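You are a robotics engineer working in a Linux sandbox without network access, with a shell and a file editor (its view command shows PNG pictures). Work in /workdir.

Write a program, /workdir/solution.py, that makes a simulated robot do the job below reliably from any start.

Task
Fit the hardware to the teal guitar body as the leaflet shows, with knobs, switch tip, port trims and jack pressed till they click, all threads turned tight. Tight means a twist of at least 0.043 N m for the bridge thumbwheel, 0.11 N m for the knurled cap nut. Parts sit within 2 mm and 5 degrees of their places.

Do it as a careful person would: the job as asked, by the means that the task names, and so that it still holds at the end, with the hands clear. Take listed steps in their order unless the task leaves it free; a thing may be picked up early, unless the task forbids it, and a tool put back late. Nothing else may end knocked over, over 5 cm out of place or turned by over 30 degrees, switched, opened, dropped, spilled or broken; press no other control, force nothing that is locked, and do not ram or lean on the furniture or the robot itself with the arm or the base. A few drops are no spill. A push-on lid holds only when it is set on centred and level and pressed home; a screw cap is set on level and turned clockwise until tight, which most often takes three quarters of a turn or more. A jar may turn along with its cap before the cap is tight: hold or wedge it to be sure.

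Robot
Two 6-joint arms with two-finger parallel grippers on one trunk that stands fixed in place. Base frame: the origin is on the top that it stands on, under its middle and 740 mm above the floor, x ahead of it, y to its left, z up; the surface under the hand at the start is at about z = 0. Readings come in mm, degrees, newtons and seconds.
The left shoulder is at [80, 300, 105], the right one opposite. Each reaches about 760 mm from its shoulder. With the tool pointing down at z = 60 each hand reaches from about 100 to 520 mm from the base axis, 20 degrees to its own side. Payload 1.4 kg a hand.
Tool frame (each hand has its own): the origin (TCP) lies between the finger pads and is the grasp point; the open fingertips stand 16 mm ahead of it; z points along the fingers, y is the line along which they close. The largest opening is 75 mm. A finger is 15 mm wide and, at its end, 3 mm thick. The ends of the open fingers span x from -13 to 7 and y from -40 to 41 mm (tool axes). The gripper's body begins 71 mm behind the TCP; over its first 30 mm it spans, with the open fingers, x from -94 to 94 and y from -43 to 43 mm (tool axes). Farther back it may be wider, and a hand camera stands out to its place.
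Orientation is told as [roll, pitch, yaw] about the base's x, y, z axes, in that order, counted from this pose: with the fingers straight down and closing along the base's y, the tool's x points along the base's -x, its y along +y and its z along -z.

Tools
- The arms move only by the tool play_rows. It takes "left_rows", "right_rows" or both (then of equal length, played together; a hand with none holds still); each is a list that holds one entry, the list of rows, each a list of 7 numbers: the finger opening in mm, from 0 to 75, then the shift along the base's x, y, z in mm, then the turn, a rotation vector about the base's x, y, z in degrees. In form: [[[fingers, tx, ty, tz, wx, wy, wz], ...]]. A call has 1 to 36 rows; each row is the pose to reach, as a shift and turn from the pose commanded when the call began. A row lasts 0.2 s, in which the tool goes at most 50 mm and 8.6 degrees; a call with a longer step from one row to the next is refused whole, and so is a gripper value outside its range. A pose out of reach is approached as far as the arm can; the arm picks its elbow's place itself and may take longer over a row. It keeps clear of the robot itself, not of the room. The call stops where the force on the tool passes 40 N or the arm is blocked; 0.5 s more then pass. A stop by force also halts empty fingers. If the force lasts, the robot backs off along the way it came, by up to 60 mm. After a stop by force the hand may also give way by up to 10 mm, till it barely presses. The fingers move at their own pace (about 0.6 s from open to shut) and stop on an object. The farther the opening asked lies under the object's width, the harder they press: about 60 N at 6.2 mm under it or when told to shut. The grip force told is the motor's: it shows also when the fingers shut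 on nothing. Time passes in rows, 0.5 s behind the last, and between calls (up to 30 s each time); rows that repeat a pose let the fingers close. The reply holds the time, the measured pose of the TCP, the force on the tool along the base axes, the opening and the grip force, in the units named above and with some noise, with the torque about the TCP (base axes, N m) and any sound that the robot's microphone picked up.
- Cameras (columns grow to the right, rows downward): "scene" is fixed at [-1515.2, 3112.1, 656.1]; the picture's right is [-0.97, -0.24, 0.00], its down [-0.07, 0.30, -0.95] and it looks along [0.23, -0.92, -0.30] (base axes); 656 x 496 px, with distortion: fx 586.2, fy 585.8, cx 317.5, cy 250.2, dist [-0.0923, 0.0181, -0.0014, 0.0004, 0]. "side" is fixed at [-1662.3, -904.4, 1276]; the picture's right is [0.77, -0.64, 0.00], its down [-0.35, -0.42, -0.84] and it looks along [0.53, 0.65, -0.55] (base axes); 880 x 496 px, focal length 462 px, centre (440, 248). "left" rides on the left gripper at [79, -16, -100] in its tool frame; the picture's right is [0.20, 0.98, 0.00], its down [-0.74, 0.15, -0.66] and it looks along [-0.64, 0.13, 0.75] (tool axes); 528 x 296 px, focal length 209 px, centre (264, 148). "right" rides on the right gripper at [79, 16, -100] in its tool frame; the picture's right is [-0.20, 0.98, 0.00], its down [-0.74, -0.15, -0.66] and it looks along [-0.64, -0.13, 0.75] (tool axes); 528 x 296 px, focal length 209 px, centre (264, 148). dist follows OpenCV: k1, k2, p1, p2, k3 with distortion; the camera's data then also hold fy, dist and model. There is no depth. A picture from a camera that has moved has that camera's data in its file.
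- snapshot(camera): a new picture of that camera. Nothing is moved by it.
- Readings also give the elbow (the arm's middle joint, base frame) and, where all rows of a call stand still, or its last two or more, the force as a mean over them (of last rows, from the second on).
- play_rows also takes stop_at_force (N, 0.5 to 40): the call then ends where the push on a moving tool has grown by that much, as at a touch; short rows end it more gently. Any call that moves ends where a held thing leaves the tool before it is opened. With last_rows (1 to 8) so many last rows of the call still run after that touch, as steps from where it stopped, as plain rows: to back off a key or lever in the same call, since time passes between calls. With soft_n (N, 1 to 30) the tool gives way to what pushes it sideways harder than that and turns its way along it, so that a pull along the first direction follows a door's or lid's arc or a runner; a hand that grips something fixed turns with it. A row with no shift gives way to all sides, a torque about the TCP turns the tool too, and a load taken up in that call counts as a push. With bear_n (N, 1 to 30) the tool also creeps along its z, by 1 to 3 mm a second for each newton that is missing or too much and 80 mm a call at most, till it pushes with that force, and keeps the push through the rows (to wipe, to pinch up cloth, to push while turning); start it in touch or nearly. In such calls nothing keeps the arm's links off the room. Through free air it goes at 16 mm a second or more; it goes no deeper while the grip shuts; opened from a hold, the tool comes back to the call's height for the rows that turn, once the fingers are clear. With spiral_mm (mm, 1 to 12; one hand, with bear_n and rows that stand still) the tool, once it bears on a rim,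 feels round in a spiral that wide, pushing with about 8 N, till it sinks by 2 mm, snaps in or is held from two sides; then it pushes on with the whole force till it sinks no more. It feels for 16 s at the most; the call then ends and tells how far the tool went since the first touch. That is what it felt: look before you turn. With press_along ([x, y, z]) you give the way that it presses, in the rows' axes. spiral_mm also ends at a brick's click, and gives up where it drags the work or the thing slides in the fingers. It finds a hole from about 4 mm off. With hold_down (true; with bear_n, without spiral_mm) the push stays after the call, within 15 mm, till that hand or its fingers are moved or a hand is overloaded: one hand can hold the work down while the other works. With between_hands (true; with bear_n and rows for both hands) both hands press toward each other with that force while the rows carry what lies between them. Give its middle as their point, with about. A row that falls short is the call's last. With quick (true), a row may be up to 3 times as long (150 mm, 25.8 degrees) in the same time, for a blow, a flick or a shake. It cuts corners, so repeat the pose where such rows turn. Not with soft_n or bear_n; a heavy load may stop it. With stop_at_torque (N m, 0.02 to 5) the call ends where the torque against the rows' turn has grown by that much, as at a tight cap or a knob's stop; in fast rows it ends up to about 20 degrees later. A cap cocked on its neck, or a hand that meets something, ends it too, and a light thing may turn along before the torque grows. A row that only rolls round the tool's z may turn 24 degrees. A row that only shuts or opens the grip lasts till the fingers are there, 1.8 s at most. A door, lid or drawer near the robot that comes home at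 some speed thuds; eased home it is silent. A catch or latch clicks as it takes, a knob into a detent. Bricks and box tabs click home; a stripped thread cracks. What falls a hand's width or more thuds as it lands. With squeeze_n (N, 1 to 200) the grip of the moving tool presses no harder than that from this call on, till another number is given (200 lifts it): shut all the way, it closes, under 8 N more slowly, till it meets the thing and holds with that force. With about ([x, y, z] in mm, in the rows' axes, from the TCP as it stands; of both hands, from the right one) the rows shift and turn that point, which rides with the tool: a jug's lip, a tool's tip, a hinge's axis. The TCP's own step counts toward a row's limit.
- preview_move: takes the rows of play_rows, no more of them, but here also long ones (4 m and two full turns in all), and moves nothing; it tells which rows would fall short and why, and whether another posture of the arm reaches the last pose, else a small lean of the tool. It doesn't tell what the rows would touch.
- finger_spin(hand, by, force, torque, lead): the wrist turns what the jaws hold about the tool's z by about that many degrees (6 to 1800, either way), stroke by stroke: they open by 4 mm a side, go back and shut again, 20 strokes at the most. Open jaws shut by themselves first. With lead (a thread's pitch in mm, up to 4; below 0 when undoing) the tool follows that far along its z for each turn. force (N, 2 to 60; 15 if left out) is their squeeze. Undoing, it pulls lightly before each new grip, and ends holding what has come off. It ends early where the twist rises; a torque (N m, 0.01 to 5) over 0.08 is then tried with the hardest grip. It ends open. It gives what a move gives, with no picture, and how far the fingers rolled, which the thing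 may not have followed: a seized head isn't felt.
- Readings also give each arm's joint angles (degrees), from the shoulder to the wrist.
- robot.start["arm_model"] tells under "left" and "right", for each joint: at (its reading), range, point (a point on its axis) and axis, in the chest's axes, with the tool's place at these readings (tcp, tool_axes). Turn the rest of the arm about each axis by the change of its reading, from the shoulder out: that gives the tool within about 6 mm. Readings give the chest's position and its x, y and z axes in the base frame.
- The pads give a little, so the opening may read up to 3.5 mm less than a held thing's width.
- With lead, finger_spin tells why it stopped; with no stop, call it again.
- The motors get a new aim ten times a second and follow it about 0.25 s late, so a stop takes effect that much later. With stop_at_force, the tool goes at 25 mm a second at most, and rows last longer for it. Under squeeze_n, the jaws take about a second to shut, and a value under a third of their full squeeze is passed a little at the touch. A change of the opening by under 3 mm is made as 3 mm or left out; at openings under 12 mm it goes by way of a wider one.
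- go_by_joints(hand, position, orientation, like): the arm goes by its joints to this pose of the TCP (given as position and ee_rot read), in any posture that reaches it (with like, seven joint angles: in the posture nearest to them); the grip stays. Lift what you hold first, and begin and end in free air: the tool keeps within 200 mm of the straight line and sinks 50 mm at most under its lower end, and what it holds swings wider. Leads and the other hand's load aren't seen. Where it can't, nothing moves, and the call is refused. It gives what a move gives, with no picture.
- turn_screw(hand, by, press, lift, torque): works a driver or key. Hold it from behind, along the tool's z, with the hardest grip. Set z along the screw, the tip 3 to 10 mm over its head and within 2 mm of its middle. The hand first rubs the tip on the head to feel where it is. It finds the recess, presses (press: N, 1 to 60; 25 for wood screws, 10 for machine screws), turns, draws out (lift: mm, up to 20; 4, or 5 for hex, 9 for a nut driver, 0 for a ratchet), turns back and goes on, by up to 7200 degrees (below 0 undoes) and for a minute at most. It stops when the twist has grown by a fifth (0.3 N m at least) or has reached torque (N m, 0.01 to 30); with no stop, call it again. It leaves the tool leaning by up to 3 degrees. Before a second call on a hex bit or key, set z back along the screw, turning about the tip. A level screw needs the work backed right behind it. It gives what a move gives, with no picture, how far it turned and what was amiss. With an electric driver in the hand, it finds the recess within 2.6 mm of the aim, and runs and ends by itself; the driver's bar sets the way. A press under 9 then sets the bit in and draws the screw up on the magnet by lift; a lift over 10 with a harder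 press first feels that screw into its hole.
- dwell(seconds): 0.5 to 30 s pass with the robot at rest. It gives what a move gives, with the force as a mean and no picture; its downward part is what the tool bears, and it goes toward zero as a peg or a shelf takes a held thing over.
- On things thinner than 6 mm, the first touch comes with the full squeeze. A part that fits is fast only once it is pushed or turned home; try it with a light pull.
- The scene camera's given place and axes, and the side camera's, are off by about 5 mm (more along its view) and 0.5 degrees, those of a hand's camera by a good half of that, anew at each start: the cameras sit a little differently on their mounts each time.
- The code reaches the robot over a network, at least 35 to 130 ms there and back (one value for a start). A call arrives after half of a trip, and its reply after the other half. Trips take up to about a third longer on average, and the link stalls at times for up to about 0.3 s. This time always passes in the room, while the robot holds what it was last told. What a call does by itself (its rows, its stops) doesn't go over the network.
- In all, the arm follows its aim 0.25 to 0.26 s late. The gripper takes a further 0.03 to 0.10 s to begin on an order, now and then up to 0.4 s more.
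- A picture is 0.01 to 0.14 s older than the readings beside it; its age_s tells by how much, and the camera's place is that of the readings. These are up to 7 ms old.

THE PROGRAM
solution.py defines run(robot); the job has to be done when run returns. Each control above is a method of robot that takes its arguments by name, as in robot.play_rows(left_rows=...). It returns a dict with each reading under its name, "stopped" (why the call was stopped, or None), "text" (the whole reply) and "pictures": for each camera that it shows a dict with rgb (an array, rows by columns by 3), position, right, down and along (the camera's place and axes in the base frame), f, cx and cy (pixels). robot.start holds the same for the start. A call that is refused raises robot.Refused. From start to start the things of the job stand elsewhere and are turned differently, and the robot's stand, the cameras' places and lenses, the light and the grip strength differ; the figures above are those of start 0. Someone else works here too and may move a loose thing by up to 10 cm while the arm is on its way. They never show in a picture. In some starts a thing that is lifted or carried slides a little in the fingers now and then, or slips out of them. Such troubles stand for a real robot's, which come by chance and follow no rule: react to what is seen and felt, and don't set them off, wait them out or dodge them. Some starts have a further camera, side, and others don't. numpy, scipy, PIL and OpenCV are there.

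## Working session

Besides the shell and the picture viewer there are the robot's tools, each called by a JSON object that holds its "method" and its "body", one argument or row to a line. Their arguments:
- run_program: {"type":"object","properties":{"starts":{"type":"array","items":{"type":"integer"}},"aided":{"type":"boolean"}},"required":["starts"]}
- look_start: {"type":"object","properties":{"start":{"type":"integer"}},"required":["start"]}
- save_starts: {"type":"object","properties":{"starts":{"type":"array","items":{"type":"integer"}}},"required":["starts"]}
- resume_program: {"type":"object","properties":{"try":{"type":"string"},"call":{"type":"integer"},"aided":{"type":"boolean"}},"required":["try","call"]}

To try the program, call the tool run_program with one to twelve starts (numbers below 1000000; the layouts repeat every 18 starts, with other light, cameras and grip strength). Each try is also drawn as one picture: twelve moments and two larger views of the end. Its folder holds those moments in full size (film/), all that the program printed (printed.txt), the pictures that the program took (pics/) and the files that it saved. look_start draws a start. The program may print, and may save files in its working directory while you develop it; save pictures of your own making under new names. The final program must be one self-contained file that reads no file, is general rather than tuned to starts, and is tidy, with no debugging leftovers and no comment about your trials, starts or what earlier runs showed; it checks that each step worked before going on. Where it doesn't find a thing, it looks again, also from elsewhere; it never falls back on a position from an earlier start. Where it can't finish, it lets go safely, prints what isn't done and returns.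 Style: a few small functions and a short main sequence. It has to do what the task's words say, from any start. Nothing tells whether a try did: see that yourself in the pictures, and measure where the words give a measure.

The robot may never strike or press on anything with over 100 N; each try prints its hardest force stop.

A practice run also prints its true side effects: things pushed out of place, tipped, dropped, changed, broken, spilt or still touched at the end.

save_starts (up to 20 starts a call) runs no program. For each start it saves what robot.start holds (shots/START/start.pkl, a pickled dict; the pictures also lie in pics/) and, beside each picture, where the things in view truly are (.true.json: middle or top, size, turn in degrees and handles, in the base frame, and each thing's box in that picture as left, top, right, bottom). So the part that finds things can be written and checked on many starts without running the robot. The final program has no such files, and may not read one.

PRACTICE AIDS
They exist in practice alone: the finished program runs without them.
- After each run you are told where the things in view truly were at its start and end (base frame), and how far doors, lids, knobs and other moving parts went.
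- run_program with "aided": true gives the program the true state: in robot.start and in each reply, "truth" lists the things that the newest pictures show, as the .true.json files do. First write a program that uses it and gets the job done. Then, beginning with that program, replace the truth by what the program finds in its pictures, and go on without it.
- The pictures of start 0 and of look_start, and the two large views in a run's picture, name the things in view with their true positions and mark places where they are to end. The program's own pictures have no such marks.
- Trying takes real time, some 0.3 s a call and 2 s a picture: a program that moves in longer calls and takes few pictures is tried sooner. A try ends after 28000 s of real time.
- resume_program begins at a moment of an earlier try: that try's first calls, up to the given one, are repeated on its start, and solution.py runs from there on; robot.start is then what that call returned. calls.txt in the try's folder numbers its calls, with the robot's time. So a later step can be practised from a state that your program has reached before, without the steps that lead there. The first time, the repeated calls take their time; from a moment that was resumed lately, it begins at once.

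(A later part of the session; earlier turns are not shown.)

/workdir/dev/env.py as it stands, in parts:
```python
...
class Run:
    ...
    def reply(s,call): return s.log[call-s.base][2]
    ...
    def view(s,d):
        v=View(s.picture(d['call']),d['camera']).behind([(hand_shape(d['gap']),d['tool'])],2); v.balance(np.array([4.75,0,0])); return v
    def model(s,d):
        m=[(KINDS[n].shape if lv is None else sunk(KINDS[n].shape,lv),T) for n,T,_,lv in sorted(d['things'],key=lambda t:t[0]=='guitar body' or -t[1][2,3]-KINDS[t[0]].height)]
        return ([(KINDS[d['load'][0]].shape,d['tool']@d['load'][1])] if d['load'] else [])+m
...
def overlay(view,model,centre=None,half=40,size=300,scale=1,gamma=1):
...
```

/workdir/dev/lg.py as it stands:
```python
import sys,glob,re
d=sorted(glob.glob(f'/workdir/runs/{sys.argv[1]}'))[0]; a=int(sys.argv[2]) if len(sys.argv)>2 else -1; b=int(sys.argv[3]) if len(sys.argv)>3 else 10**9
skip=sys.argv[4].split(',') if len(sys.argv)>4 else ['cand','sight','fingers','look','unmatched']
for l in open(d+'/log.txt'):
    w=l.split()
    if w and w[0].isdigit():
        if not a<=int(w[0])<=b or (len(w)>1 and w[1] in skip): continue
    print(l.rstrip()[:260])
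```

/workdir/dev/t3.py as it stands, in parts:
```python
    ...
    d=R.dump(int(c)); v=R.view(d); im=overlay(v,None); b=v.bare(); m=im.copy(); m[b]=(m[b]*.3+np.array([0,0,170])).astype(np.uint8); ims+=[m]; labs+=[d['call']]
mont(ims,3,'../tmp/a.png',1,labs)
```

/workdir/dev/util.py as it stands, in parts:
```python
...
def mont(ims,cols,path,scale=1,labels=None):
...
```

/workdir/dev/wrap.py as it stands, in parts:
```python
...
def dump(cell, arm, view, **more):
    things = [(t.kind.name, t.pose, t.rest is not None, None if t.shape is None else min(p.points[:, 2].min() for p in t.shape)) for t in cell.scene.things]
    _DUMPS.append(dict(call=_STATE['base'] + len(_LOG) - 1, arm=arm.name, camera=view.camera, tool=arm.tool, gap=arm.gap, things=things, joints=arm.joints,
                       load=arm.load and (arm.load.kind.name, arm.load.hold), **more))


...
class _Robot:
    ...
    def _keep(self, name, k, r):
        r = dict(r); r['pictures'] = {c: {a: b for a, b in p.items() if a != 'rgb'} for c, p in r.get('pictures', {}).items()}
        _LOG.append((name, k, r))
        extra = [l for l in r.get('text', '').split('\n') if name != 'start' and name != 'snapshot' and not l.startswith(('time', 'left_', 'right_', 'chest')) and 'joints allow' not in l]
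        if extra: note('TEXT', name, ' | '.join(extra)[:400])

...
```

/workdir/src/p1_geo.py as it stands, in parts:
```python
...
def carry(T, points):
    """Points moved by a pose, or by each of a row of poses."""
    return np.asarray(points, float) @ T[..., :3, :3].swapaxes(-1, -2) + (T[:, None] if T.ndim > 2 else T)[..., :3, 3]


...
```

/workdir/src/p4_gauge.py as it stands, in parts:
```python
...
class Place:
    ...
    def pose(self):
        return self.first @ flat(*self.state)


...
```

```bash
cd /workdir/dev; python3 lg.py 013_start3 70 420 cand,sight,fingers,look,unmatched,load,new,focus | sed 's/the commanded pose.*//' | cut -c1-200
```

```text
70 TEXT play_rows head pan, tilt: [-25.0, 61.5]
72 TEXT play_rows head pan, tilt: [-25.0, 61.5]
74 TEXT play_rows head pan, tilt: [-25.0, 61.5]
76 TEXT play_rows head pan, tilt: [-25.0, 61.5]
78 TEXT play_rows head pan, tilt: [-25.0, 61.5]
79 CHECKPOINT survey real 123 cpu 13
79 PLAN black pickup right 7.70 True 7.00
80 TEXT play_rows head pan, tilt: [-25.0, 61.5]
82 TEXT play_rows head pan, tilt: [-25.0, 61.5]
84 TEXT play_rows head pan, tilt: [-25.0, 61.5]
85 TEXT play_rows head pan, tilt: [-25.0, 61.5]
85 at grasp [0.13 0.41 -1.24 0.03 -0.08 -0.09]
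86 TEXT play_rows head pan, tilt: [-25.0, 61.5]
86 gripped 37.7 38 [-1.00 2.20 0.70]
88 TEXT play_rows head pan, tilt: [-25.0, 61.5]
89 TEXT play_rows head pan, tilt: [-25.0, 61.5]
91 TEXT play_rows head pan, tilt: [-25.0, 61.5]
93 TEXT play_rows head pan, tilt: [-25.0, 61.5]
94 TEXT play_rows head pan, tilt: [-25.0, 61.5]
94 above [0.04 -0.29 12.0 -0.20 -0.09 -0.05] [0.60 -0.20 -0.10]
95 TEXT play_rows head pan, tilt: [-25.0, 61.5]
95 circle (0 0.50) [0.17 -0.15 4.34 -0.20 -0.09 -0.05] [-0.10 -0.30 0.20]
96 TEXT play_rows head pan, tilt: [-25.0, 61.5]
96 bear [-0.32 -0.20 0.27 -0.19 0.11 -0.04] [-0.50 -0.30 2.00]
97 TEXT play_rows head pan, tilt: [-25.0, 61.5]
97 bear [-0.33 -0.36 0.27 -0.19 0.11 -0.09] [-0.10 -0.30 3.50]
98 seen [-0.03 -0.21 0.84 -0.24 0.02 -0.13] [-0.10 -0.30 3.50]
99 TEXT play_rows head pan, tilt: [-25.0, 61.5]
100 TEXT play_rows head pan, tilt: [-25.0, 61.5]
101 mounted 0.70 305 [-0.99 -0.10 1.77 0.50 0.21 180.0] [-0.99 -0.10 -8.23]
101 CHECKPOINT black pickup real 149 cpu 14
101 PLAN silver pickup right 2.62 True 0.00
102 TEXT play_rows head pan, tilt: [-25.0, 61.5]
104 TEXT play_rows head pan, tilt: [-25.0, 61.5]
106 TEXT play_rows head pan, tilt: [-25.0, 61.5]
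106 at grasp [-0.20 0.27 -0.02 -0.18 -0.19 0.06]
107 TEXT play_rows head pan, tilt: [-25.0, 61.5]
107 gripped 37.9 38 [2.60 -2.30 2.50]
109 TEXT play_rows head pan, tilt: [-25.0, 61.5]
110 TEXT play_rows head pan, tilt: [-25.0, 61.5]
112 TEXT play_rows head pan, tilt: [-25.0, 61.5]
114 TEXT play_rows head pan, tilt: [-25.0, 61.5]
115 TEXT play_rows head pan, tilt: [-25.0, 61.5]
115 above [0.31 0.23 11.8 0.12 -0.28 -0.04] [-1.60 1.40 -0.30]
116 TEXT play_rows head pan, tilt: [-25.0, 61.5]
116 circle (0 0.50) [0.88 0.31 11.7 0.22 -0.10 0.04] [-2.00 0.50 1.90]
117 TEXT play_rows head pan, tilt: [-25.0, 61.5]
117 circle (0.50 1) [0.72 0.38 11.0 0.22 -0.09 0.04] [-0.60 0.20 4.20]
118 TEXT play_rows head pan, tilt: [-25.0, 61.5]
118 circle (1 1.50) [-0.16 0.79 6.29 0.45 0.30 -0.03] [-0.30 0.60 0.10]
119 TEXT play_rows head pan, tilt: [-25.0, 61.5]
119 bear [-0.11 0.71 1.59 0.45 0.30 -0.03] [1.20 -0.60 3.60]
120 TEXT play_rows head pan, tilt: [-25.0, 61.5]
120 bear [-0.15 0.84 1.49 0.45 0.30 0.01] [0.50 -0.50 4.20]
121 seen [-0.61 0.21 2.32 0.18 0.08 -0.14] [0.50 -0.50 4.20]
122 TEXT play_rows head pan, tilt: [-25.0, 61.5]
123 TEXT play_rows head pan, tilt: [-25.0, 61.5]
124 mounted 0.63 479 [-1.44 0.34 3.29 -0.85 -1.32 -180.0] [-1.44 -83.7 -6.71]
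124 CHECKPOINT silver pickup real 182 cpu 15
124 PLAN pickup ring right 0.16 True 0.34
125 TEXT play_rows head pan, tilt: [-25.0, 61.5]
127 TEXT play_rows head pan, tilt: [-25.0, 61.5]
129 TEXT play_rows head pan, tilt: [-25.0, 61.5]
129 at grasp [0.20 -0.09 -0.56 -0.23 -0.04 -0.02]
130 TEXT play_rows head pan, tilt: [-25.0, 61.5]
130 gripped 0.00 46 [0.30 -0.30 -0.30]
132 TEXT play_rows head pan, tilt: [-25.0, 61.5]
132 TROUBLE the pickup ring is not in the hand
132 PLAN pickup ring right 113.9 True 38.7
133 TEXT play_rows head pan, tilt: [-25.0, 61.5]
135 TEXT play_rows head pan, tilt: [-25.0, 61.5]
137 TEXT play_rows head pan, tilt: [-25.0, 61.5]
138 TEXT play_rows head pan, tilt: [-25.0, 61.5]
139 TEXT play_rows head pan, tilt: [-25.0, 61.5]
140 TEXT play_rows head pan, tilt: [-25.0, 61.5]
141 TEXT play_rows head pan, tilt: [-25.0, 61.5]
142 TEXT play_rows head pan, tilt: [-25.0, 61.5] | stopped in row 5 (right hand): the force on the tool changed by as much as was asked; 
142 TROUBLE the right arm was stopped: stopped in row 5 (right hand): the force on the tool changed by as much as was asked; 
142 PLAN pickup ring right 115.0 True 38.7
143 TEXT play_rows head pan, tilt: [-25.0, 61.5]
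145 TEXT play_rows head pan, tilt: [-25.0, 61.5]
147 TEXT play_rows head pan, tilt: [-25.0, 61.5]
147 at grasp [0.96 -0.47 0.87 -0.11 -0.16 0.06]
148 TEXT play_rows head pan, tilt: [-25.0, 61.5]
149 TEXT play_rows head pan, tilt: [-25.0, 61.5]
149 gripped 44.7 46 [-0.10 0.00 -1.10]
151 TEXT play_rows head pan, tilt: [-25.0, 61.5]
152 TEXT play_rows head pan, tilt: [-25.0, 61.5]
154 TEXT play_rows head pan, tilt: [-25.0, 61.5]
156 TEXT play_rows head pan, tilt: [-25.0, 61.5]
156 above [0.33 -0.00 13.6 -0.21 0.05 -0.17] [0.10 -0.80 1.40]
157 TEXT play_rows head pan, tilt: [-25.0, 61.5]
157 circle (0 0.50) [4.31 -0.42 12.9 -0.29 -1.04 -0.28] [-2.10 0.00 1.90]
158 TEXT play_rows head pan, tilt: [-25.0, 61.5]
158 circle (0.50 1) [4.94 0.22 12.6 -0.37 -1.04 -0.34] [-3.10 -1.30 5.10]
159 TEXT play_rows head pan, tilt: [-25.0, 61.5]
159 circle (1 1.50) [5.25 0.40 12.3 -0.27 -0.95 -0.30] [-1.40 -0.90 4.50]
160 TEXT play_rows head pan, tilt: [-25.0, 61.5]
160 circle (1.50 2) [6.26 0.72 12.0 -0.17 -1.06 -0.22] [-2.60 -1.40 5.60]
161 TEXT play_rows head pan, tilt: [-25.0, 61.5]
161 circle (2 2.50) [7.88 0.83 11.5 -0.02 -1.27 -0.18] [-1.80 -1.00 3.50]
162 TEXT play_rows head pan, tilt: [-25.0, 61.5]
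162 bear [9.28 0.01 10.7 -0.14 -1.55 -0.36] [-1.70 0.10 5.20]
163 TEXT play_rows head pan, tilt: [-25.0, 61.5]
163 bear [10.6 0.12 8.25 -0.14 -1.85 -0.30] [-0.80 0.80 6.20]
164 TEXT play_rows head pan, tilt: [-25.0, 61.5]
164 bear [11.0 0.35 8.48 -0.05 -1.95 -0.24] [-0.90 -0.10 3.20]
165 seen [10.3 0.84 9.27 -0.45 -1.97 -0.37] [-0.90 -0.10 3.20]
166 TEXT play_rows head pan, tilt: [-25.0, 61.5]
167 TEXT play_rows head pan, tilt: [-25.0, 61.5]
168 mounted 0.24 304 [10.6 -0.18 9.77 -0.07 -1.14 -0.90] [9.66 -0.11 11.5]
168 CHECKPOINT pickup ring real 247 cpu 21
168 PRINT no pickup ring was found
168 CHECKPOINT pickup ring real 247 cpu 21
168 PLAN tailpiece right 0.00 True 0.00
169 TEXT play_rows head pan, tilt: [-25.0, 61.5]
171 TEXT play_rows head pan, tilt: [-25.0, 61.5]
173 TEXT play_rows head pan, tilt: [-25.0, 61.5]
173 at grasp [-0.14 0.19 0.16 0.17 0.05 -0.04]
174 TEXT play_rows head pan, tilt: [-25.0, 61.5]
174 gripped 17.2 18 [0.20 0.50 0.10]
176 TEXT play_rows head pan, tilt: [-25.0, 61.5]
177 TEXT play_rows head pan, tilt: [-25.0, 61.5]
179 TEXT play_rows head pan, tilt: [-25.0, 61.5]
181 TEXT play_rows head pan, tilt: [-25.0, 61.5]
181 above [0.23 -0.04 17.3 0.00 0.14 0.06] [4.00 1.30 -0.40]
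182 TEXT play_rows head pan, tilt: [-25.0, 61.5]
182 circle (0 0.50) [0.88 -0.00 8.52 0.11 0.10 0.06] [-0.80 0.10 0.10]
183 TEXT play_rows head pan, tilt: [-25.0, 61.5]
183 bear [0.83 0.09 4.26 0.20 -0.00 0.06] [1.40 1.30 4.30]
184 TEXT play_rows head pan, tilt: [-25.0, 61.5]
184 bear [0.83 0.09 4.16 0.20 -0.00 0.06] [1.70 1.40 4.00]
185 seen [0.71 -0.87 3.96 -0.01 0.33 0.01] [1.70 1.40 4.00]
186 TEXT play_rows head pan, tilt: [-25.0, 61.5]
187 TEXT play_rows head pan, tilt: [-25.0, 61.5]
188 mounted 0.13 315 [1.18 -0.91 4.00 0.75 0.12 179.8] [1.20 99.1 7.30]
188 CHECKPOINT tailpiece real 271 cpu 23
188 PLAN cap nut right 22.9 True 14.0
189 TEXT play_rows head pan, tilt: [-25.0, 61.5]
191 TEXT play_rows head pan, tilt: [-25.0, 61.5]
193 TEXT play_rows head pan, tilt: [-25.0, 61.5]
194 TEXT play_rows head pan, tilt: [-25.0, 61.5]
194 at grasp [-0.08 0.13 0.54 0.20 0.09 -0.02]
195 TEXT play_rows head pan, tilt: [-25.0, 61.5]
195 gripped 14.6 16 [-0.60 0.20 0.10]
197 TEXT play_rows head pan, tilt: [-25.0, 61.5]
198 TEXT play_rows head pan, tilt: [-25.0, 61.5]
200 TEXT play_rows head pan, tilt: [-25.0, 61.5]
202 TEXT play_rows head pan, tilt: [-25.0, 61.5]
202 above [-0.46 -0.12 9.38 -0.18 0.21 -0.16] [-1.20 0.30 0.40]
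203 TEXT play_rows head pan, tilt: [-25.0, 61.5]
203 circle (0 0.50) [-0.17 -0.17 7.27 -0.18 0.22 -0.25] [0.40 0.60 4.60]
204 TEXT play_rows head pan, tilt: [-25.0, 61.5]
204 circle (0.50 1) [-0.05 0.07 7.27 -0.18 0.22 -0.26] [-2.40 -1.10 3.30]
205 TEXT play_rows head pan, tilt: [-25.0, 61.5]
205 circle (1 1.50) [0.03 -0.06 7.26 -0.17 0.22 -0.27] [-1.80 -1.50 3.20]
206 TEXT play_rows head pan, tilt: [-25.0, 61.5]
206 circle (1.50 2) [0.08 -0.00 6.93 -0.16 0.32 -0.27] [-2.20 -0.80 6.20]
207 TEXT play_rows head pan, tilt: [-25.0, 61.5]
207 circle (2 2.50) [0.25 0.10 7.16 -0.24 0.52 -0.37] [-3.30 -2.00 3.20]
208 TEXT play_rows head pan, tilt: [-25.0, 61.5]
208 bear [0.13 0.43 7.14 -0.13 0.52 -0.30] [-1.00 0.40 4.50]
209 seen [0.24 0.45 7.12 -0.15 0.48 -0.30] [-1.00 0.40 4.50]
210 TEXT play_rows head pan, tilt: [-25.0, 61.5]
212 TEXT play_rows head pan, tilt: [-25.0, 61.5]
213 TEXT play_rows head pan, tilt: [-25.0, 61.5]
214 TEXT play_rows head pan, tilt: [-25.0, 61.5]
214 above [-0.77 -0.53 10.2 -0.02 -0.05 0.10] [1.90 0.80 -0.30]
215 TEXT play_rows head pan, tilt: [-25.0, 61.5]
215 circle (0 0.50) [-0.57 -0.25 5.61 0.18 -0.08 0.07] [-4.40 -0.70 -1.30]
216 TEXT play_rows head pan, tilt: [-25.0, 61.5]
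216 bear [-0.88 -0.10 5.13 0.18 0.01 0.09] [2.10 1.20 8.20]
217 seen [-1.16 -0.24 5.01 0.15 -0.03 0.10] [2.10 1.20 8.20]
218 TEXT finger_spin head pan, tilt: [-25.0, 61.5] | fingers rolled: 63.0 | strokes: 4 | stopped: the arm has no room for the strokes
218 spun [1.42 3.20 5.82 24.9 0.57 -99.1] [2.20 1.20 0.90]
220 TEXT play_rows head pan, tilt: [-25.0, 61.5]
221 TEXT play_rows head pan, tilt: [-25.0, 61.5]
222 mounted 0.52 80 [0.35 -1.13 3.44 0.11 -0.53 -101.0] [42.4 98.9 15.2]
222 CHECKPOINT cap nut real 344 cpu 24
222 PLAN cap nut right 37.8 True 21.0
223 TEXT play_rows head pan, tilt: [-25.0, 61.5]
225 TEXT play_rows head pan, tilt: [-25.0, 61.5]
227 TEXT play_rows head pan, tilt: [-25.0, 61.5]
227 at grasp [0.18 -0.58 1.36 -0.10 0.01 -0.12]
228 TEXT play_rows head pan, tilt: [-25.0, 61.5]
229 TEXT play_rows head pan, tilt: [-25.0, 61.5]
229 gripped 15.0 16 [1.10 -0.90 -0.50]
231 TEXT play_rows head pan, tilt: [-25.0, 61.5]
232 TEXT play_rows head pan, tilt: [-25.0, 61.5]
234 TEXT play_rows head pan, tilt: [-25.0, 61.5]
236 TEXT play_rows head pan, tilt: [-25.0, 61.5]
236 above [-0.27 -0.11 10.2 -0.24 -0.05 -0.24] [-0.50 0.00 0.90]
237 TEXT play_rows head pan, tilt: [-25.0, 61.5]
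237 circle (0 0.50) [0.40 -0.17 4.34 -0.15 0.05 -0.20] [-2.90 -0.50 4.60]
238 TEXT play_rows head pan, tilt: [-25.0, 61.5]
238 bear [0.30 -0.18 4.14 -0.15 0.05 -0.20] [-2.60 -1.10 5.70]
239 seen [0.94 -0.04 4.28 -0.25 -0.13 -0.22] [-2.60 -1.10 5.70]
240 TEXT finger_spin head pan, tilt: [-25.0, 61.5] | fingers rolled: 251.0 | strokes: 3
240 spun [-0.69 5.13 1.70 29.0 -2.31 -76.5] [1.00 0.30 0.20]
242 TEXT play_rows head pan, tilt: [-25.0, 61.5]
243 TEXT play_rows head pan, tilt: [-25.0, 61.5]
244 mounted 0.16 83 [-1.58 5.43 0.59 -0.23 -0.34 -74.8] [-43.6 105.4 12.4]
244 CHECKPOINT cap nut real 408 cpu 25
244 PLAN thumbwheel right 5.31 True 0.00
245 TEXT play_rows head pan, tilt: [-25.0, 61.5]
247 TEXT play_rows head pan, tilt: [-25.0, 61.5]
249 TEXT play_rows head pan, tilt: [-25.0, 61.5]
249 at grasp [0.20 -0.93 0.50 -0.25 -0.32 0.07]
250 TEXT play_rows head pan, tilt: [-25.0, 61.5]
251 TEXT play_rows head pan, tilt: [-25.0, 61.5]
251 gripped 16.3 18 [-0.70 1.70 0.10]
253 TEXT play_rows head pan, tilt: [-25.0, 61.5]
254 TEXT play_rows head pan, tilt: [-25.0, 61.5]
256 TEXT play_rows head pan, tilt: [-25.0, 61.5]
258 TEXT play_rows head pan, tilt: [-25.0, 61.5]
259 TEXT play_rows head pan, tilt: [-25.0, 61.5]
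260 TEXT play_rows head pan, tilt: [-25.0, 61.5]
260 above [-0.29 0.25 18.9 0.03 -0.03 -0.18] [2.50 0.30 0.00]
261 TEXT play_rows head pan, tilt: [-25.0, 61.5]
261 circle (0 0.50) [-0.42 -0.01 9.36 0.04 -0.04 -0.36] [1.00 -0.60 0.60]
262 TEXT play_rows head pan, tilt: [-25.0, 61.5]
262 bear [-0.20 0.89 0.13 0.14 0.03 -0.29] [-1.60 -0.70 5.20]
263 TEXT play_rows head pan, tilt: [-25.0, 61.5]
263 bear [-0.21 0.81 0.13 0.14 0.03 -0.29] [-0.80 0.50 5.60]
264 seen [0.67 1.57 -1.33 3.75 -3.72 -0.33] [-0.80 0.50 5.60]
265 TEXT play_rows head pan, tilt: [-25.0, 61.5]
267 TEXT play_rows head pan, tilt: [-25.0, 61.5]
268 TEXT play_rows right hand out of reach, approached as far as the arm can: row 1 (row 1: joint 4 at its end (1 is at the shoulder); short by 8.0 mm and 2.0 degrees) | head pan, tilt: [-25.0, 61.5]
269 TEXT play_rows right hand out of reach, approached as far as the arm can: row 1 (row 1: joint 4 at its end (1 is at the shoulder); short by 7.0 mm and 2.0 degrees) | head pan, tilt: [-25.0, 61.5]
269 above [3.06 3.29 15.7 0.95 -1.17 -0.31] [-6.50 -0.80 -19.0]
270 TEXT play_rows head pan, tilt: [-25.0, 61.5]
270 circle (0 0.50) [1.20 3.18 7.97 0.83 -0.87 -0.23] [0.60 1.10 -15.2]
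271 TEXT play_rows head pan, tilt: [-25.0, 61.5]
271 bear [2.00 3.22 1.67 0.82 -1.04 -0.22] [4.70 3.00 -11.8]
272 TEXT play_rows head pan, tilt: [-25.0, 61.5]
272 bear [1.87 3.02 1.34 0.76 -0.96 -0.30] [7.30 4.20 -7.40]
273 seen [0.17 1.36 1.03 0.52 -1.28 -0.91] [7.30 4.20 -7.40]
274 TEXT finger_spin head pan, tilt: [-25.0, 61.5] | fingers rolled: 1.0 | strokes: 1 | stopped: the grip shut on nothing
274 spun [-14.6 -1.81 8.18 -8.81 -2.62 -45.4] [-2.70 0.20 0.30]
276 TEXT play_rows head pan, tilt: [-25.0, 61.5]
277 TEXT play_rows head pan, tilt: [-25.0, 61.5]
278 mounted 0.13 101 [-13.9 -1.05 8.26 -0.07 0.08 -0.51] [23.1 43.8 10.5]
278 CHECKPOINT thumbwheel real 468 cpu 27
278 PLAN thumbwheel right 14.0 True 0.00
279 TEXT play_rows head pan, tilt: [-25.0, 61.5]
281 TEXT play_rows head pan, tilt: [-25.0, 61.5]
283 TEXT play_rows head pan, tilt: [-25.0, 61.5]
283 at grasp [-0.70 0.29 0.82 -0.23 -0.01 -0.10]
284 TEXT play_rows head pan, tilt: [-25.0, 61.5]
284 gripped 16.3 18 [2.20 -3.00 0.60]
286 TEXT play_rows head pan, tilt: [-25.0, 61.5]
287 TEXT play_rows head pan, tilt: [-25.0, 61.5]
289 TEXT play_rows head pan, tilt: [-25.0, 61.5]
291 TEXT play_rows head pan, tilt: [-25.0, 61.5]
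291 above [0.10 0.36 19.4 -0.02 0.06 0.00] [0.10 -0.40 1.40]
292 TEXT play_rows head pan, tilt: [-25.0, 61.5]
292 circle (0 0.50) [0.17 -0.48 17.5 -0.12 0.11 -0.07] [1.00 1.00 6.00]
293 TEXT play_rows head pan, tilt: [-25.0, 61.5]
293 circle (0.50 1) [0.18 -0.41 17.4 -0.13 0.11 0.02] [-2.90 -0.60 5.00]
294 TEXT play_rows head pan, tilt: [-25.0, 61.5]
294 circle (1 1.50) [0.18 -0.85 17.4 -0.23 0.16 0.03] [-2.70 -1.40 4.30]
295 TEXT play_rows head pan, tilt: [-25.0, 61.5]
295 circle (1.50 2) [0.19 -0.72 17.4 -0.18 0.38 0.04] [-2.70 -0.40 4.10]
296 TEXT play_rows head pan, tilt: [-25.0, 61.5]
296 circle (2 2.50) [0.17 -0.46 17.3 -0.20 0.52 0.05] [-3.50 -0.50 4.00]
297 TEXT play_rows head pan, tilt: [-25.0, 61.5]
297 bear [0.20 -0.58 17.3 -0.28 0.44 0.11] [-1.50 -0.30 4.10]
298 seen [0.24 -0.54 17.3 -0.33 0.49 0.11] [-1.50 -0.30 4.10]
299 TEXT play_rows head pan, tilt: [-25.0, 61.5]
301 TEXT play_rows head pan, tilt: [-25.0, 61.5]
301 above [0.33 -0.31 20.0 -0.16 -0.16 -0.13] [-0.60 -0.40 -0.40]
302 TEXT play_rows head pan, tilt: [-25.0, 61.5]
302 circle (0 0.50) [0.29 -0.31 17.0 -0.14 -0.29 -0.13] [-0.50 -0.60 4.70]
303 TEXT play_rows head pan, tilt: [-25.0, 61.5]
303 circle (0.50 1) [0.41 -0.92 17.0 -0.21 -0.38 -0.21] [-1.60 -0.40 6.20]
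304 TEXT play_rows head pan, tilt: [-25.0, 61.5]
304 circle (1 1.50) [0.42 -0.88 17.1 -0.37 -0.29 -0.25] [-3.00 -1.10 5.70]
305 TEXT play_rows head pan, tilt: [-25.0, 61.5]
305 circle (1.50 2) [0.33 -0.73 17.1 0.06 -0.08 -0.33] [-2.20 -0.40 4.60]
306 TEXT play_rows head pan, tilt: [-25.0, 61.5]
306 circle (2 2.50) [0.29 -0.91 17.1 -0.06 0.11 -0.33] [-2.00 -0.20 5.00]
307 TEXT play_rows head pan, tilt: [-25.0, 61.5]
307 bear [0.38 -1.00 17.2 -0.06 0.11 -0.34] [-1.30 -0.10 4.00]
308 seen [0.40 -1.00 17.1 -0.11 0.16 -0.34] [-1.30 -0.10 4.00]
309 TEXT play_rows head pan, tilt: [-25.0, 61.5]
311 TEXT play_rows head pan, tilt: [-25.0, 61.5]
312 TEXT play_rows head pan, tilt: [-25.0, 61.5]
313 TEXT play_rows head pan, tilt: [-25.0, 61.5]
313 above [-0.67 0.06 19.0 0.07 0.07 0.15] [-0.90 -0.20 -1.20]
314 TEXT play_rows head pan, tilt: [-25.0, 61.5]
314 circle (0 0.50) [0.04 -0.06 17.7 0.08 0.05 0.08] [-0.60 -0.40 0.90]
315 TEXT play_rows head pan, tilt: [-25.0, 61.5]
315 circle (0.50 1) [0.14 0.03 17.3 0.07 0.04 0.16] [-0.10 -0.30 6.40]
316 TEXT play_rows head pan, tilt: [-25.0, 61.5]
316 circle (1 1.50) [0.25 -0.41 17.2 -0.02 0.09 0.10] [-2.20 -0.60 3.60]
317 TEXT play_rows head pan, tilt: [-25.0, 61.5]
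317 circle (1.50 2) [0.13 -0.07 17.2 -0.05 0.23 0.16] [-2.90 -0.10 4.60]
318 TEXT play_rows head pan, tilt: [-25.0, 61.5]
318 circle (2 2.50) [0.25 -0.46 17.3 0.07 0.40 0.07] [-2.60 -0.70 4.50]
319 TEXT play_rows head pan, tilt: [-25.0, 61.5]
319 bear [0.26 -0.49 17.3 -0.03 0.45 0.15] [0.40 -0.60 5.80]
320 seen [0.23 -0.48 17.2 -0.05 0.46 0.15] [0.40 -0.60 5.80]
321 TEXT play_rows head pan, tilt: [-25.0, 61.5]
322 TEXT finger_spin head pan, tilt: [-25.0, 61.5] | fingers rolled: 150.0 | strokes: 2 | stopped: the grip shut on nothing
322 spun [0.10 3.32 17.1 1.82 -0.53 -125.9] [2.30 0.50 1.90]
324 TEXT play_rows head pan, tilt: [-25.0, 61.5]
325 TEXT play_rows head pan, tilt: [-25.0, 61.5]
326 mounted 0.17 100 [0.31 3.93 16.9 0.07 0.10 -66.0] [-36.7 48.9 19.1]
326 CHECKPOINT thumbwheel real 592 cpu 29
326 PLAN bridge right 30.0 True 0.00
327 TEXT play_rows head pan, tilt: [-25.0, 61.5]
329 TEXT play_rows head pan, tilt: [-25.0, 61.5]
331 TEXT play_rows head pan, tilt: [-25.0, 61.5]
331 at grasp [-1.87 -3.10 -1.14 -0.96 0.35 -0.28]
332 TEXT play_rows head pan, tilt: [-25.0, 61.5]
333 TEXT play_rows head pan, tilt: [-25.0, 61.5]
334 TEXT play_rows head pan, tilt: [-25.0, 61.5]
334 gripped 12.1 13 [-0.50 0.60 1.90]
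336 TEXT play_rows head pan, tilt: [-25.0, 61.5]
337 TEXT play_rows head pan, tilt: [-25.0, 61.5]
339 TEXT play_rows head pan, tilt: [-25.0, 61.5]
341 TEXT play_rows head pan, tilt: [-25.0, 61.5]
341 above [-0.30 -0.19 13.0 -0.13 0.24 0.06] [0.60 0.30 0.20]
342 TEXT play_rows head pan, tilt: [-25.0, 61.5]
342 circle (0 0.50) [-0.30 -0.06 11.8 -0.03 0.23 0.05] [-1.90 -0.60 0.60]
343 TEXT play_rows head pan, tilt: [-25.0, 61.5]
343 circle (0.50 1) [-0.19 -0.29 11.8 -0.02 0.43 -0.03] [-2.30 -0.10 1.40]
344 TEXT play_rows head pan, tilt: [-25.0, 61.5]
344 circle (1 1.50) [-0.64 -0.15 11.5 0.08 0.43 -0.04] [-4.00 0.00 2.10]
345 TEXT play_rows head pan, tilt: [-25.0, 61.5]
345 circle (1.50 2) [-0.99 -0.34 11.4 0.10 0.72 -0.07] [-3.30 -0.30 6.50]
346 TEXT play_rows head pan, tilt: [-25.0, 61.5]
346 circle (2 2.50) [-1.38 0.21 11.3 0.22 0.80 -0.14] [-2.70 -1.50 4.00]
347 TEXT play_rows head pan, tilt: [-25.0, 61.5]
347 bear [-1.46 0.43 11.3 0.21 0.80 -0.07] [-2.30 -1.10 4.60]
348 seen [-1.50 0.49 11.3 0.07 0.41 -0.35] [-2.30 -1.10 4.60]
349 TEXT play_rows head pan, tilt: [-25.0, 61.5]
351 TEXT play_rows head pan, tilt: [-25.0, 61.5]
352 TEXT play_rows head pan, tilt: [-25.0, 61.5]
353 TEXT play_rows head pan, tilt: [-25.0, 61.5]
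353 above [0.68 -0.48 13.3 -0.18 0.05 0.04] [1.00 0.40 -0.20]
354 TEXT play_rows head pan, tilt: [-25.0, 61.5]
354 circle (0 0.50) [0.28 -0.30 11.5 -0.17 0.15 0.05] [-1.90 0.20 3.20]
355 TEXT play_rows head pan, tilt: [-25.0, 61.5]
355 circle (0.50 1) [-0.04 -0.49 11.7 -0.15 0.24 -0.01] [-2.00 -0.20 2.00]
356 TEXT play_rows head pan, tilt: [-25.0, 61.5]
356 circle (1 1.50) [-0.49 -0.37 11.6 -0.14 0.44 0.05] [-3.00 -0.20 2.40]
357 TEXT play_rows head pan, tilt: [-25.0, 61.5]
357 circle (1.50 2) [-0.74 -0.67 11.4 -0.03 0.64 0.08] [-2.80 -0.80 5.20]
358 TEXT play_rows head pan, tilt: [-25.0, 61.5]
358 circle (2 2.50) [-0.90 -0.60 11.5 -0.02 0.84 0.17] [-4.00 -0.80 3.90]
359 TEXT play_rows head pan, tilt: [-25.0, 61.5]
359 bear [-0.90 -0.45 11.3 -0.02 0.84 0.18] [-0.90 -0.20 4.30]
360 seen [-0.90 -0.45 11.4 -0.27 0.52 0.25] [-0.90 -0.20 4.30]
361 TEXT play_rows head pan, tilt: [-25.0, 61.5]
363 TEXT play_rows head pan, tilt: [-25.0, 61.5]
364 TEXT play_rows head pan, tilt: [-25.0, 61.5]
364 above [-0.17 0.40 13.1 0.18 0.06 -0.09] [-1.60 0.40 -1.30]
365 TEXT play_rows head pan, tilt: [-25.0, 61.5]
365 circle (0 0.50) [0.04 0.62 12.0 0.18 0.08 -0.16] [-4.30 0.00 1.80]
366 TEXT play_rows head pan, tilt: [-25.0, 61.5]
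366 circle (0.50 1) [0.04 0.55 11.8 0.17 0.08 -0.11] [-2.10 -1.10 4.10]
367 TEXT play_rows head pan, tilt: [-25.0, 61.5]
367 circle (1 1.50) [-0.13 0.73 11.8 0.20 0.27 -0.15] [-0.60 -0.10 4.30]
368 TEXT play_rows head pan, tilt: [-25.0, 61.5]
368 circle (1.50 2) [0.38 0.22 11.7 0.16 0.10 -0.18] [-5.00 -0.70 2.90]
369 TEXT play_rows head pan, tilt: [-25.0, 61.5]
369 circle (2 2.50) [-0.54 -0.78 11.4 -0.02 0.59 -0.22] [-3.70 -0.60 5.20]
370 TEXT play_rows head pan, tilt: [-25.0, 61.5]
370 bear [-0.61 -0.41 11.2 -0.02 0.59 -0.15] [-0.30 -0.20 8.40]
371 seen [-0.61 -0.44 11.3 -0.25 0.26 -0.22] [-0.30 -0.20 8.40]
372 TEXT play_rows head pan, tilt: [-25.0, 61.5]
373 TEXT play_rows head pan, tilt: [-25.0, 61.5]
374 TEXT play_rows head pan, tilt: [-25.0, 61.5]
375 mounted 0.11 146 [1.34 2.58 13.7 -0.40 0.38 179.2] [1.30 47.6 21.9]
375 CHECKPOINT bridge real 695 cpu 31
375 PLAN control panel right 0.21 True 0.00
376 TEXT play_rows head pan, tilt: [-25.0, 61.5]
378 TEXT play_rows head pan, tilt: [-25.0, 61.5]
380 TEXT play_rows head pan, tilt: [-25.0, 61.5]
381 TEXT play_rows head pan, tilt: [-25.0, 61.5]
381 at grasp [0.84 0.76 1.50 -0.02 0.05 -0.27]
382 TEXT play_rows head pan, tilt: [-25.0, 61.5]
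383 TEXT play_rows head pan, tilt: [-25.0, 61.5]
383 gripped 4.90 6 [-1.60 -0.30 -0.20]
385 TEXT play_rows head pan, tilt: [-25.0, 61.5]
386 TEXT play_rows head pan, tilt: [-25.0, 61.5]
388 TEXT play_rows head pan, tilt: [-25.0, 61.5]
390 TEXT play_rows head pan, tilt: [-25.0, 61.5]
391 TEXT play_rows head pan, tilt: [-25.0, 61.5]
392 TEXT play_rows head pan, tilt: [-25.0, 61.5]
392 above [0.11 0.17 20.8 0.08 -0.12 -0.12] [-2.90 -1.10 -2.50]
393 TEXT play_rows head pan, tilt: [-25.0, 61.5]
393 circle (0 0.50) [-0.29 0.18 18.0 0.21 -0.09 -0.28] [-0.20 0.30 4.40]
394 TEXT play_rows head pan, tilt: [-25.0, 61.5]
394 circle (0.50 1) [-0.14 -0.17 17.9 0.10 -0.14 -0.38] [-0.50 -0.80 3.20]
395 TEXT play_rows head pan, tilt: [-25.0, 61.5]
395 circle (1 1.50) [0.27 0.10 17.7 0.02 0.03 -0.50] [-1.00 -0.10 2.00]
396 TEXT play_rows head pan, tilt: [-25.0, 61.5]
396 circle (1.50 2) [1.44 -0.37 16.1 -0.08 -0.26 -0.46] [-0.90 0.00 2.50]
397 TEXT play_rows head pan, tilt: [-25.0, 61.5]
397 bear [2.22 0.04 13.3 -0.03 -0.34 -0.51] [1.00 1.60 4.90]
398 TEXT play_rows head pan, tilt: [-25.0, 61.5]
398 bear [2.68 0.21 12.0 0.01 -0.43 -0.46] [0.60 0.80 3.80]
399 TEXT play_rows head pan, tilt: [-25.0, 61.5]
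399 bear [2.64 0.04 11.9 -0.08 -0.47 -0.44] [0.00 0.50 4.10]
400 seen [0.32 -2.36 11.8 -4.81 4.54 0.32] [0.00 0.50 4.10]
401 TEXT play_rows head pan, tilt: [-25.0, 61.5]
403 TEXT play_rows head pan, tilt: [-25.0, 61.5]
404 TEXT play_rows head pan, tilt: [-25.0, 61.5]
405 TEXT play_rows head pan, tilt: [-25.0, 61.5]
405 above [-1.01 1.08 20.5 0.18 0.07 0.09] [1.10 -1.30 -0.90]
406 TEXT play_rows head pan, tilt: [-25.0, 61.5]
406 circle (0 0.50) [-0.14 1.46 18.1 0.32 -0.19 -0.09] [-1.50 -0.20 3.60]
407 TEXT play_rows head pan, tilt: [-25.0, 61.5]
407 circle (0.50 1) [0.28 0.73 18.0 0.19 -0.16 -0.27] [-2.00 -0.20 3.60]
408 TEXT play_rows head pan, tilt: [-25.0, 61.5]
408 circle (1 1.50) [0.09 1.38 17.9 0.27 -0.04 -0.18] [-2.40 -0.10 2.80]
409 TEXT play_rows head pan, tilt: [-25.0, 61.5]
409 circle (1.50 2) [0.16 1.24 17.8 0.27 -0.04 -0.19] [-2.00 -1.40 3.00]
410 TEXT play_rows head pan, tilt: [-25.0, 61.5]
410 circle (2 2.50) [0.40 1.18 17.7 0.26 -0.03 -0.20] [-1.90 -0.30 2.20]
411 TEXT play_rows head pan, tilt: [-25.0, 61.5]
411 bear [1.17 1.22 16.9 0.26 -0.02 -0.22] [1.60 1.30 3.30]
412 TEXT play_rows head pan, tilt: [-25.0, 61.5]
412 bear [1.26 1.12 16.9 0.26 -0.02 -0.24] [1.30 0.70 3.80]
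413 seen [1.35 0.76 16.8 -0.39 0.23 -0.09] [1.30 0.70 3.80]
414 TEXT play_rows head pan, tilt: [-25.0, 61.5]
415 TEXT play_rows head pan, tilt: [-25.0, 61.5]
416 mounted 0.12 533 [0.61 0.08 16.6 -0.63 -0.39 0.87] [-94.5 48.1 -2.40]
416 CHECKPOINT control panel real 770 cpu 33
416 PLAN switch tip right 52.5 True 19.5
417 TEXT play_rows head pan, tilt: [-25.0, 61.5]
419 TEXT play_rows head pan, tilt: [-25.0, 61.5]
```

```bash
cd /workdir/dev; python3 - <<'EOF'
s=open('wrap.py').read()
s=s.replace("('time', 'left_', 'right_', 'chest')","('time', 'left_', 'right_', 'chest', 'head pan')")
open('wrap.py','w').write(s)
s=open('lg.py').read()
s=s.replace("    w=l.split()\n","    l=re.sub(r'(\\| )?head pan, tilt: \\[.*?\\]( \\|)?|; the commanded pose.*','',l); w=l.split()\n    if w[1:]==['TEXT','play_rows']: continue\n")
open('lg.py','w').write(s)
EOF
python3 lg.py 013_start0 78 110 cand,fingers,look,load,focus,sight | cut -c1-170 | head -40; echo; grep -h "silver" ../runs/013_start9/log.txt ../runs/013_start0/log.txt | cut -c1-170| head -20
python3 - <<'EOF'
from env import *
R=Run('013_start3'); ims=[]
for c in (128,131,155,165,264,273,298,400):
    d=R.dump(c); v=R.view(d)
    ims.append(overlay(v,R.model(d),carry(d['tool'],(0,0,20)),(60 if c<200 or c>390 else 25),400))
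mont(ims,4,'../tmp/a.png')
for c in (156,157,158): print(R.reply(c)['right_joint angles'],R.reply(c)['right_position'],R.reply(c)['right_ee_rot'])
EOF
```

```text
78 unmatched jack 0.45 79
78 new jack [272.3 -360.5] 23.2 0.32
86 island [163.6 -434.3] 1.00
88 unmatched silver pickup 0.14 26
88 unmatched jack 0.37 94
88 gone silver pickup [406.4 -411.2]
88 new jack [272.2 -361.6] 22.7 0.40
88 island [163.6 -434.3] 1.00
90 new silver pickup [153.9 -443.5] 108.4 0.51
90 island [75.4 313.5] 0.51
93 island [75.4 313.5] 0.51
95 island [75.4 313.5] 0.51
97 island [72.6 -292.1] 0.02
100 island [72.6 -292.1] 0.02
102 unmatched tailpiece 0.00 0
102 gone tailpiece [415.1 127.4]
102 island [72.6 -292.1] 0.02
104 CHECKPOINT survey real 152 cpu 17
104 PRINT no black pickup was found
104 CHECKPOINT black pickup real 152 cpu 17
104 PLAN silver pickup right 0.00 True 0.00
108 unmatched silver pickup 0.08 425
108 gone silver pickup [153.8 -443.5]
108 TROUBLE the silver pickup is not where it was
108 PRINT no silver pickup was found
108 CHECKPOINT silver pickup real 159 cpu 17
108 Traceback (most recent call last):
  File "solution.py", line 1675, in run
    (globals().get('trial') or _run)(robot)
    ~~~~~~~~~~~~~~~~~~~~~~~~~~~~~~~~^^^^^^^
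  File "solution.py", line 1568, in trial
    resumed(cell, SEATS)
    ~~~~~~~^^^^^^^^^^^^^
  File "solution.py", line 1574, in resumed
    fit_part(cell, seat)
    ~~~~~~~~^^^^^^^^^^^^
  File "solution.py", line 1522, in fit_part
    host = cell.scene.find(seat.host)[0]
           ~~~~~~~~~~~~~~~~~~~~~~~~~~^^^
IndexError: list index out of range

17 cand silver pickup 2 [346.6 417.6] 0.51 0.27 208 1.00 [0.34 0.05 -0.09]
32 cand silver pickup 2 [287.4 -145.6] 0.95 0.80 332 0.94 [0.57 0.02 -0.03]
32 new silver pickup [285.5 -145.8] 27.7 0.72
32 sight silver pickup 0.81 339 4.50 [-1.90 0.84 4.84 1.10 -0.54 0.46]
32 cand silver pickup 2 [353.0 -254.4] 0.82 0.43 358 0.86 [0.19 0.14 -0.20]
32 cand silver pickup 2 [179.4 -162.6] 0.92 0.44 385 0.94 [-0.07 0.04 -0.02]
40 sight silver pickup 0.81 314 4.39 [-0.89 3.08 3.73 0.21 0.90 -0.49]
40 cand silver pickup 2 [513.1 -172.2] 0.79 0.36 300 0.89 [0.30 0.12 -0.20]
42 sight silver pickup 0.88 287 4.37 [-1.69 2.74 5.32 0.81 0.47 0.19]
51 sight silver pickup 0.89 233 3.07 [-1.18 0.57 4.60 0.31 -0.03 0.26]
53 sight silver pickup 0.73 71 0.57 [-1.01 0.63 0.96 -0.14 -0.06 0.34]
55 sight silver pickup 0.86 360 5.95 [-2.89 3.11 6.50 1.24 0.51 0.03]
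70 gone silver pickup [286.1 -144.5]
80 cand silver pickup 2 [513.0 -174.1] 0.75 0.24 164 0.91 [0.23 0.11 -0.20]
84 cand silver pickup 2 [511.6 -174.3] 0.75 0.29 164 0.91 [0.23 0.11 -0.20]
105 PRINT no silver pickup was found
105 CHECKPOINT silver pickup real 160 cpu 15
62 cand silver pickup 2 [279.2 -608.8] 0.80 0.37 308 0.95 [0.15 0.14 -0.20]
64 cand silver pickup 2 [546.1 -400.5] 0.78 0.49 299 0.90 [0.20 0.15 -0.20]
68 cand silver pickup 2 [403.7 -419.0] 0.77 0.77 406 0.99 [0.45 0.03 -0.03]
[2.7, -16.3, 0.0, 137.8, 23.3, 92.4, 6.9] [348.4, -287.8, 59.8] [2.5, -35.1, -5.7]
[2.7, -16.2, 0.0, 138.5, 21.5, 92.6, 6.9] [352.2, -288.3, 58.7] [2.5, -36.2, -5.8]
[2.9, -16.0, 0.0, 138.4, 21.4, 92.7, 7.0] [352.8, -287.6, 58.4] [2.4, -36.2, -5.8]
```

View /workdir/tmp/a.png

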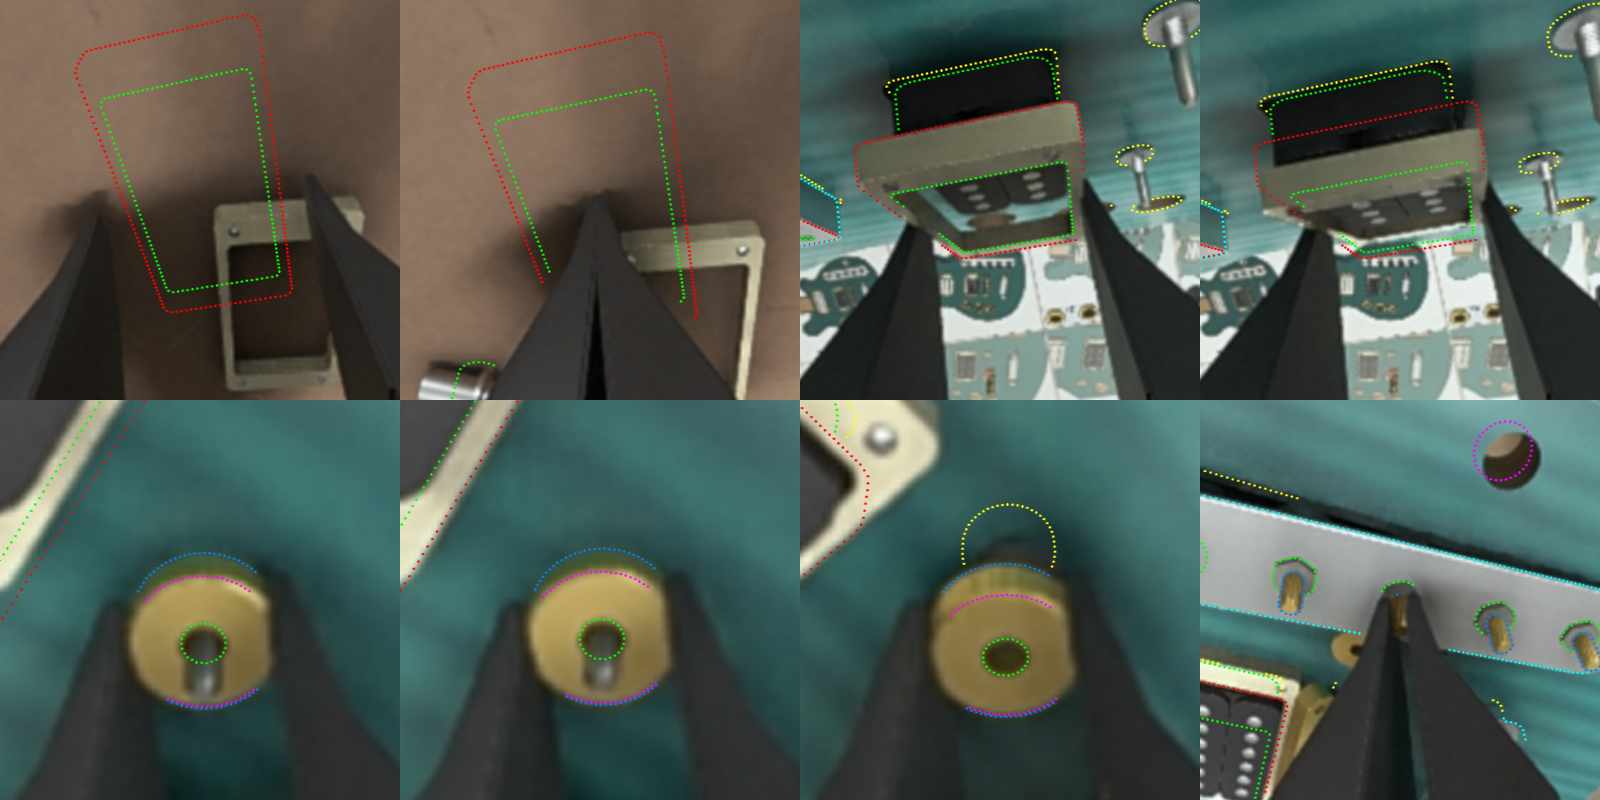

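```bash
cd /workdir/dev; python3 lg.py 013_start3 420 800 cand,sight,fingers,look,unmatched,load,new,focus,circle,above,at,CHECKPOINT,bear | cut -c1-150 | tail -75; tail -5 ../runs/013_start3/printed.txt
```

```text
427 gripped 8.80 10 [-0.20 -0.20 0.60]
439 seen [1.25 2.69 2.66 1.14 -0.14 0.29] [-0.80 -1.80 3.50]
440 TEXT play_rows  heard: snap
440 pressed [1.76 3.05 -3.41 1.33 -0.22 0.23] [-1.20 -6.70 13.1]
441 pressed [2.65 6.01 -12.6 2.49 -0.81 0.16] [0.20 -2.00 3.00]
442 pressed seen [2.65 6.01 -12.6 2.49 -0.81 0.16] [0.20 -2.00 3.00]
446 mounted 0.10 25 [0.59 4.21 -14.3 0.74 -0.44 -104.5] [-93.2 -8.39 12.0]
446 PLAN knob right 0.35 True 0.74
449 TROUBLE the knob is not where it was
449 PLAN knob right 0.35 True 0.74
456 gripped 17.7 19 [0.60 0.90 2.40]
467 seen [1.13 0.29 -5.13 0.11 -0.15 -0.02] [2.90 1.00 7.30]
468 pressed [0.18 0.54 -6.38 0.22 -0.04 -0.03] [1.00 -1.30 12.7]
469 pressed [-9.79 0.52 -14.5 0.59 2.30 -0.18] [0.50 0.80 15.4]
470 pressed seen [-11.8 0.73 -10.7 0.65 9.66 -0.22] [0.50 0.80 15.4]
474 mounted 0.09 59 [-8.97 -0.17 -9.04 0.79 0.21 -0.05] [-104.6 111.0 10.9]
474 PLAN knob right 21.3 True 9.26
483 gripped 17.9 19 [0.00 -0.90 -1.30]
497 seen [1.30 1.63 -6.93 0.82 0.10 0.08] [0.10 -2.90 7.80]
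498 pressed [1.25 1.93 -7.33 1.14 0.15 -0.13] [3.20 -5.60 13.8]
499 pressed [-3.78 8.18 -10.7 3.41 1.41 -0.30] [2.80 -8.90 24.0]
500 pressed seen [-2.44 5.69 -10.4 -2.43 -2.06 -0.34] [2.80 -8.90 24.0]
504 mounted 0.01 54 [-1.01 5.95 -8.89 0.79 -0.01 -60.2] [-96.2 86.3 11.4]
504 PLAN knob right 36.0 True 19.4
511 gripped 17.9 19 [0.10 0.60 -0.10]
525 seen [0.56 0.52 -5.38 0.78 -0.12 -0.51] [1.00 -1.00 5.50]
526 pressed [0.89 3.40 -6.48 2.19 -0.08 -0.83] [0.10 -7.40 14.8]
527 pressed [0.02 13.6 -11.0 5.90 -0.22 -1.04] [-0.20 -13.0 25.2]
528 pressed seen [-0.03 13.5 -11.0 5.89 -0.18 -1.04] [-0.20 -13.0 25.2]
532 mounted 0.19 53 [3.92 12.5 -8.10 0.49 0.10 -90.8] [-90.9 61.8 12.5]
532 PLAN knob right 103.9 True 38.5
540 gripped 17.7 19 [-1.40 -2.00 -0.60]
553 seen [2.03 2.16 -16.7 0.74 -0.10 0.13] [-1.10 -0.90 4.90]
554 pressed [2.31 5.34 -19.1 1.89 -0.23 -0.13] [-0.70 -2.40 13.5]
555 pressed [0.09 5.95 -23.0 2.35 0.30 -0.39] [-2.90 -10.1 26.7]
556 pressed seen [-0.07 5.07 -22.4 -4.65 2.12 -0.37] [-2.90 -10.1 26.7]
560 mounted 0.33 66 [2.81 4.83 -18.6 0.06 0.87 74.7] [-91.4 23.2 2.28]
560 PLAN jack right 111.0 True 41.0
567 gripped 20.4 22 [1.00 -1.20 1.00]
584 seen [5.44 -5.95 22.0 -2.01 -0.83 0.52] [-0.90 0.40 5.50]
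596 seen [2.47 -5.54 22.2 -1.50 -0.22 -0.02] [-0.50 0.40 6.10]
608 seen [2.95 -4.13 22.3 -1.13 -0.28 0.06] [-2.20 -0.10 5.10]
615 pressed [-135.3 61.8 30.2] [-0.10 -1.90 7.70]
616 pressed [-133.2 60.2 30.8] [-2.30 1.20 15.1]
617 pressed [-126.1 44.9 31.0] [2.50 -4.40 22.9]
619 mounted 0.09 90 [0.64 -0.76 0.03 0.24 0.47 -45.0] [-136.5 62.3 -21.2]
619 PLAN large port trim right 83.3 True 34.0
626 gripped 37.2 39 [-2.60 -0.70 0.10]
642 seen [2.01 -1.67 11.4 -0.32 0.04 0.01] [-4.00 0.20 6.00]
653 seen [0.10 -0.74 11.4 0.17 -0.04 0.04] [0.10 0.00 6.10]
665 seen [1.54 -1.50 11.2 -0.33 0.13 0.03] [-2.80 -0.30 6.50]
672 pressed [113.3 23.9 12.7] [-0.90 3.00 6.30]
673 pressed [114.3 24.2 9.63] [-2.40 3.80 16.5]
674 pressed [112.2 23.0 2.78] [-6.60 5.00 26.4]
676 mounted 0.08 152 [0.35 0.19 -0.06 0.00 0.05 -60.0] [108.4 26.2 -12.1]
676 PLAN small port trim right 11.8 True 0.00
685 gripped 29.2 31 [0.30 2.60 -0.40]
697 seen [0.38 0.52 9.77 0.04 -0.01 0.00] [-0.10 0.30 6.60]
703 pressed [116.0 64.6 12.9] [-2.30 1.50 8.60]
704 pressed [116.0 64.4 12.1] [0.60 0.80 16.2]
705 pressed [114.0 62.9 6.71] [-1.40 3.50 26.1]
707 mounted 0.13 120 [-0.17 -0.21 -0.03 0.02 -0.10 120.0] [115.9 64.9 -12.0]
707 PLAN small port trim right 20.3 True 14.0
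715 gripped 29.2 31 [2.50 2.10 0.40]
730 seen [-0.65 0.73 12.5 0.02 0.84 0.17] [-3.30 -0.20 5.60]
742 seen [-0.32 -0.31 12.5 -0.17 0.39 -0.23] [-1.90 0.20 6.70]
753 seen [0.81 0.63 12.3 0.15 -0.06 -0.03] [-3.50 -1.00 4.90]
760 pressed [97.9 -17.4 15.3] [-5.10 0.50 6.70]
761 pressed [97.6 -17.2 13.8] [-2.40 0.00 15.6]
762 pressed [96.2 -16.8 8.97] [-2.00 -0.30 25.8]
764 mounted 0.06 119 [-0.49 0.82 -0.15 -0.24 -0.12 15.0] [92.6 -17.2 -12.1]
764 END real 1520 cpu 50
no pickup ring was found
```

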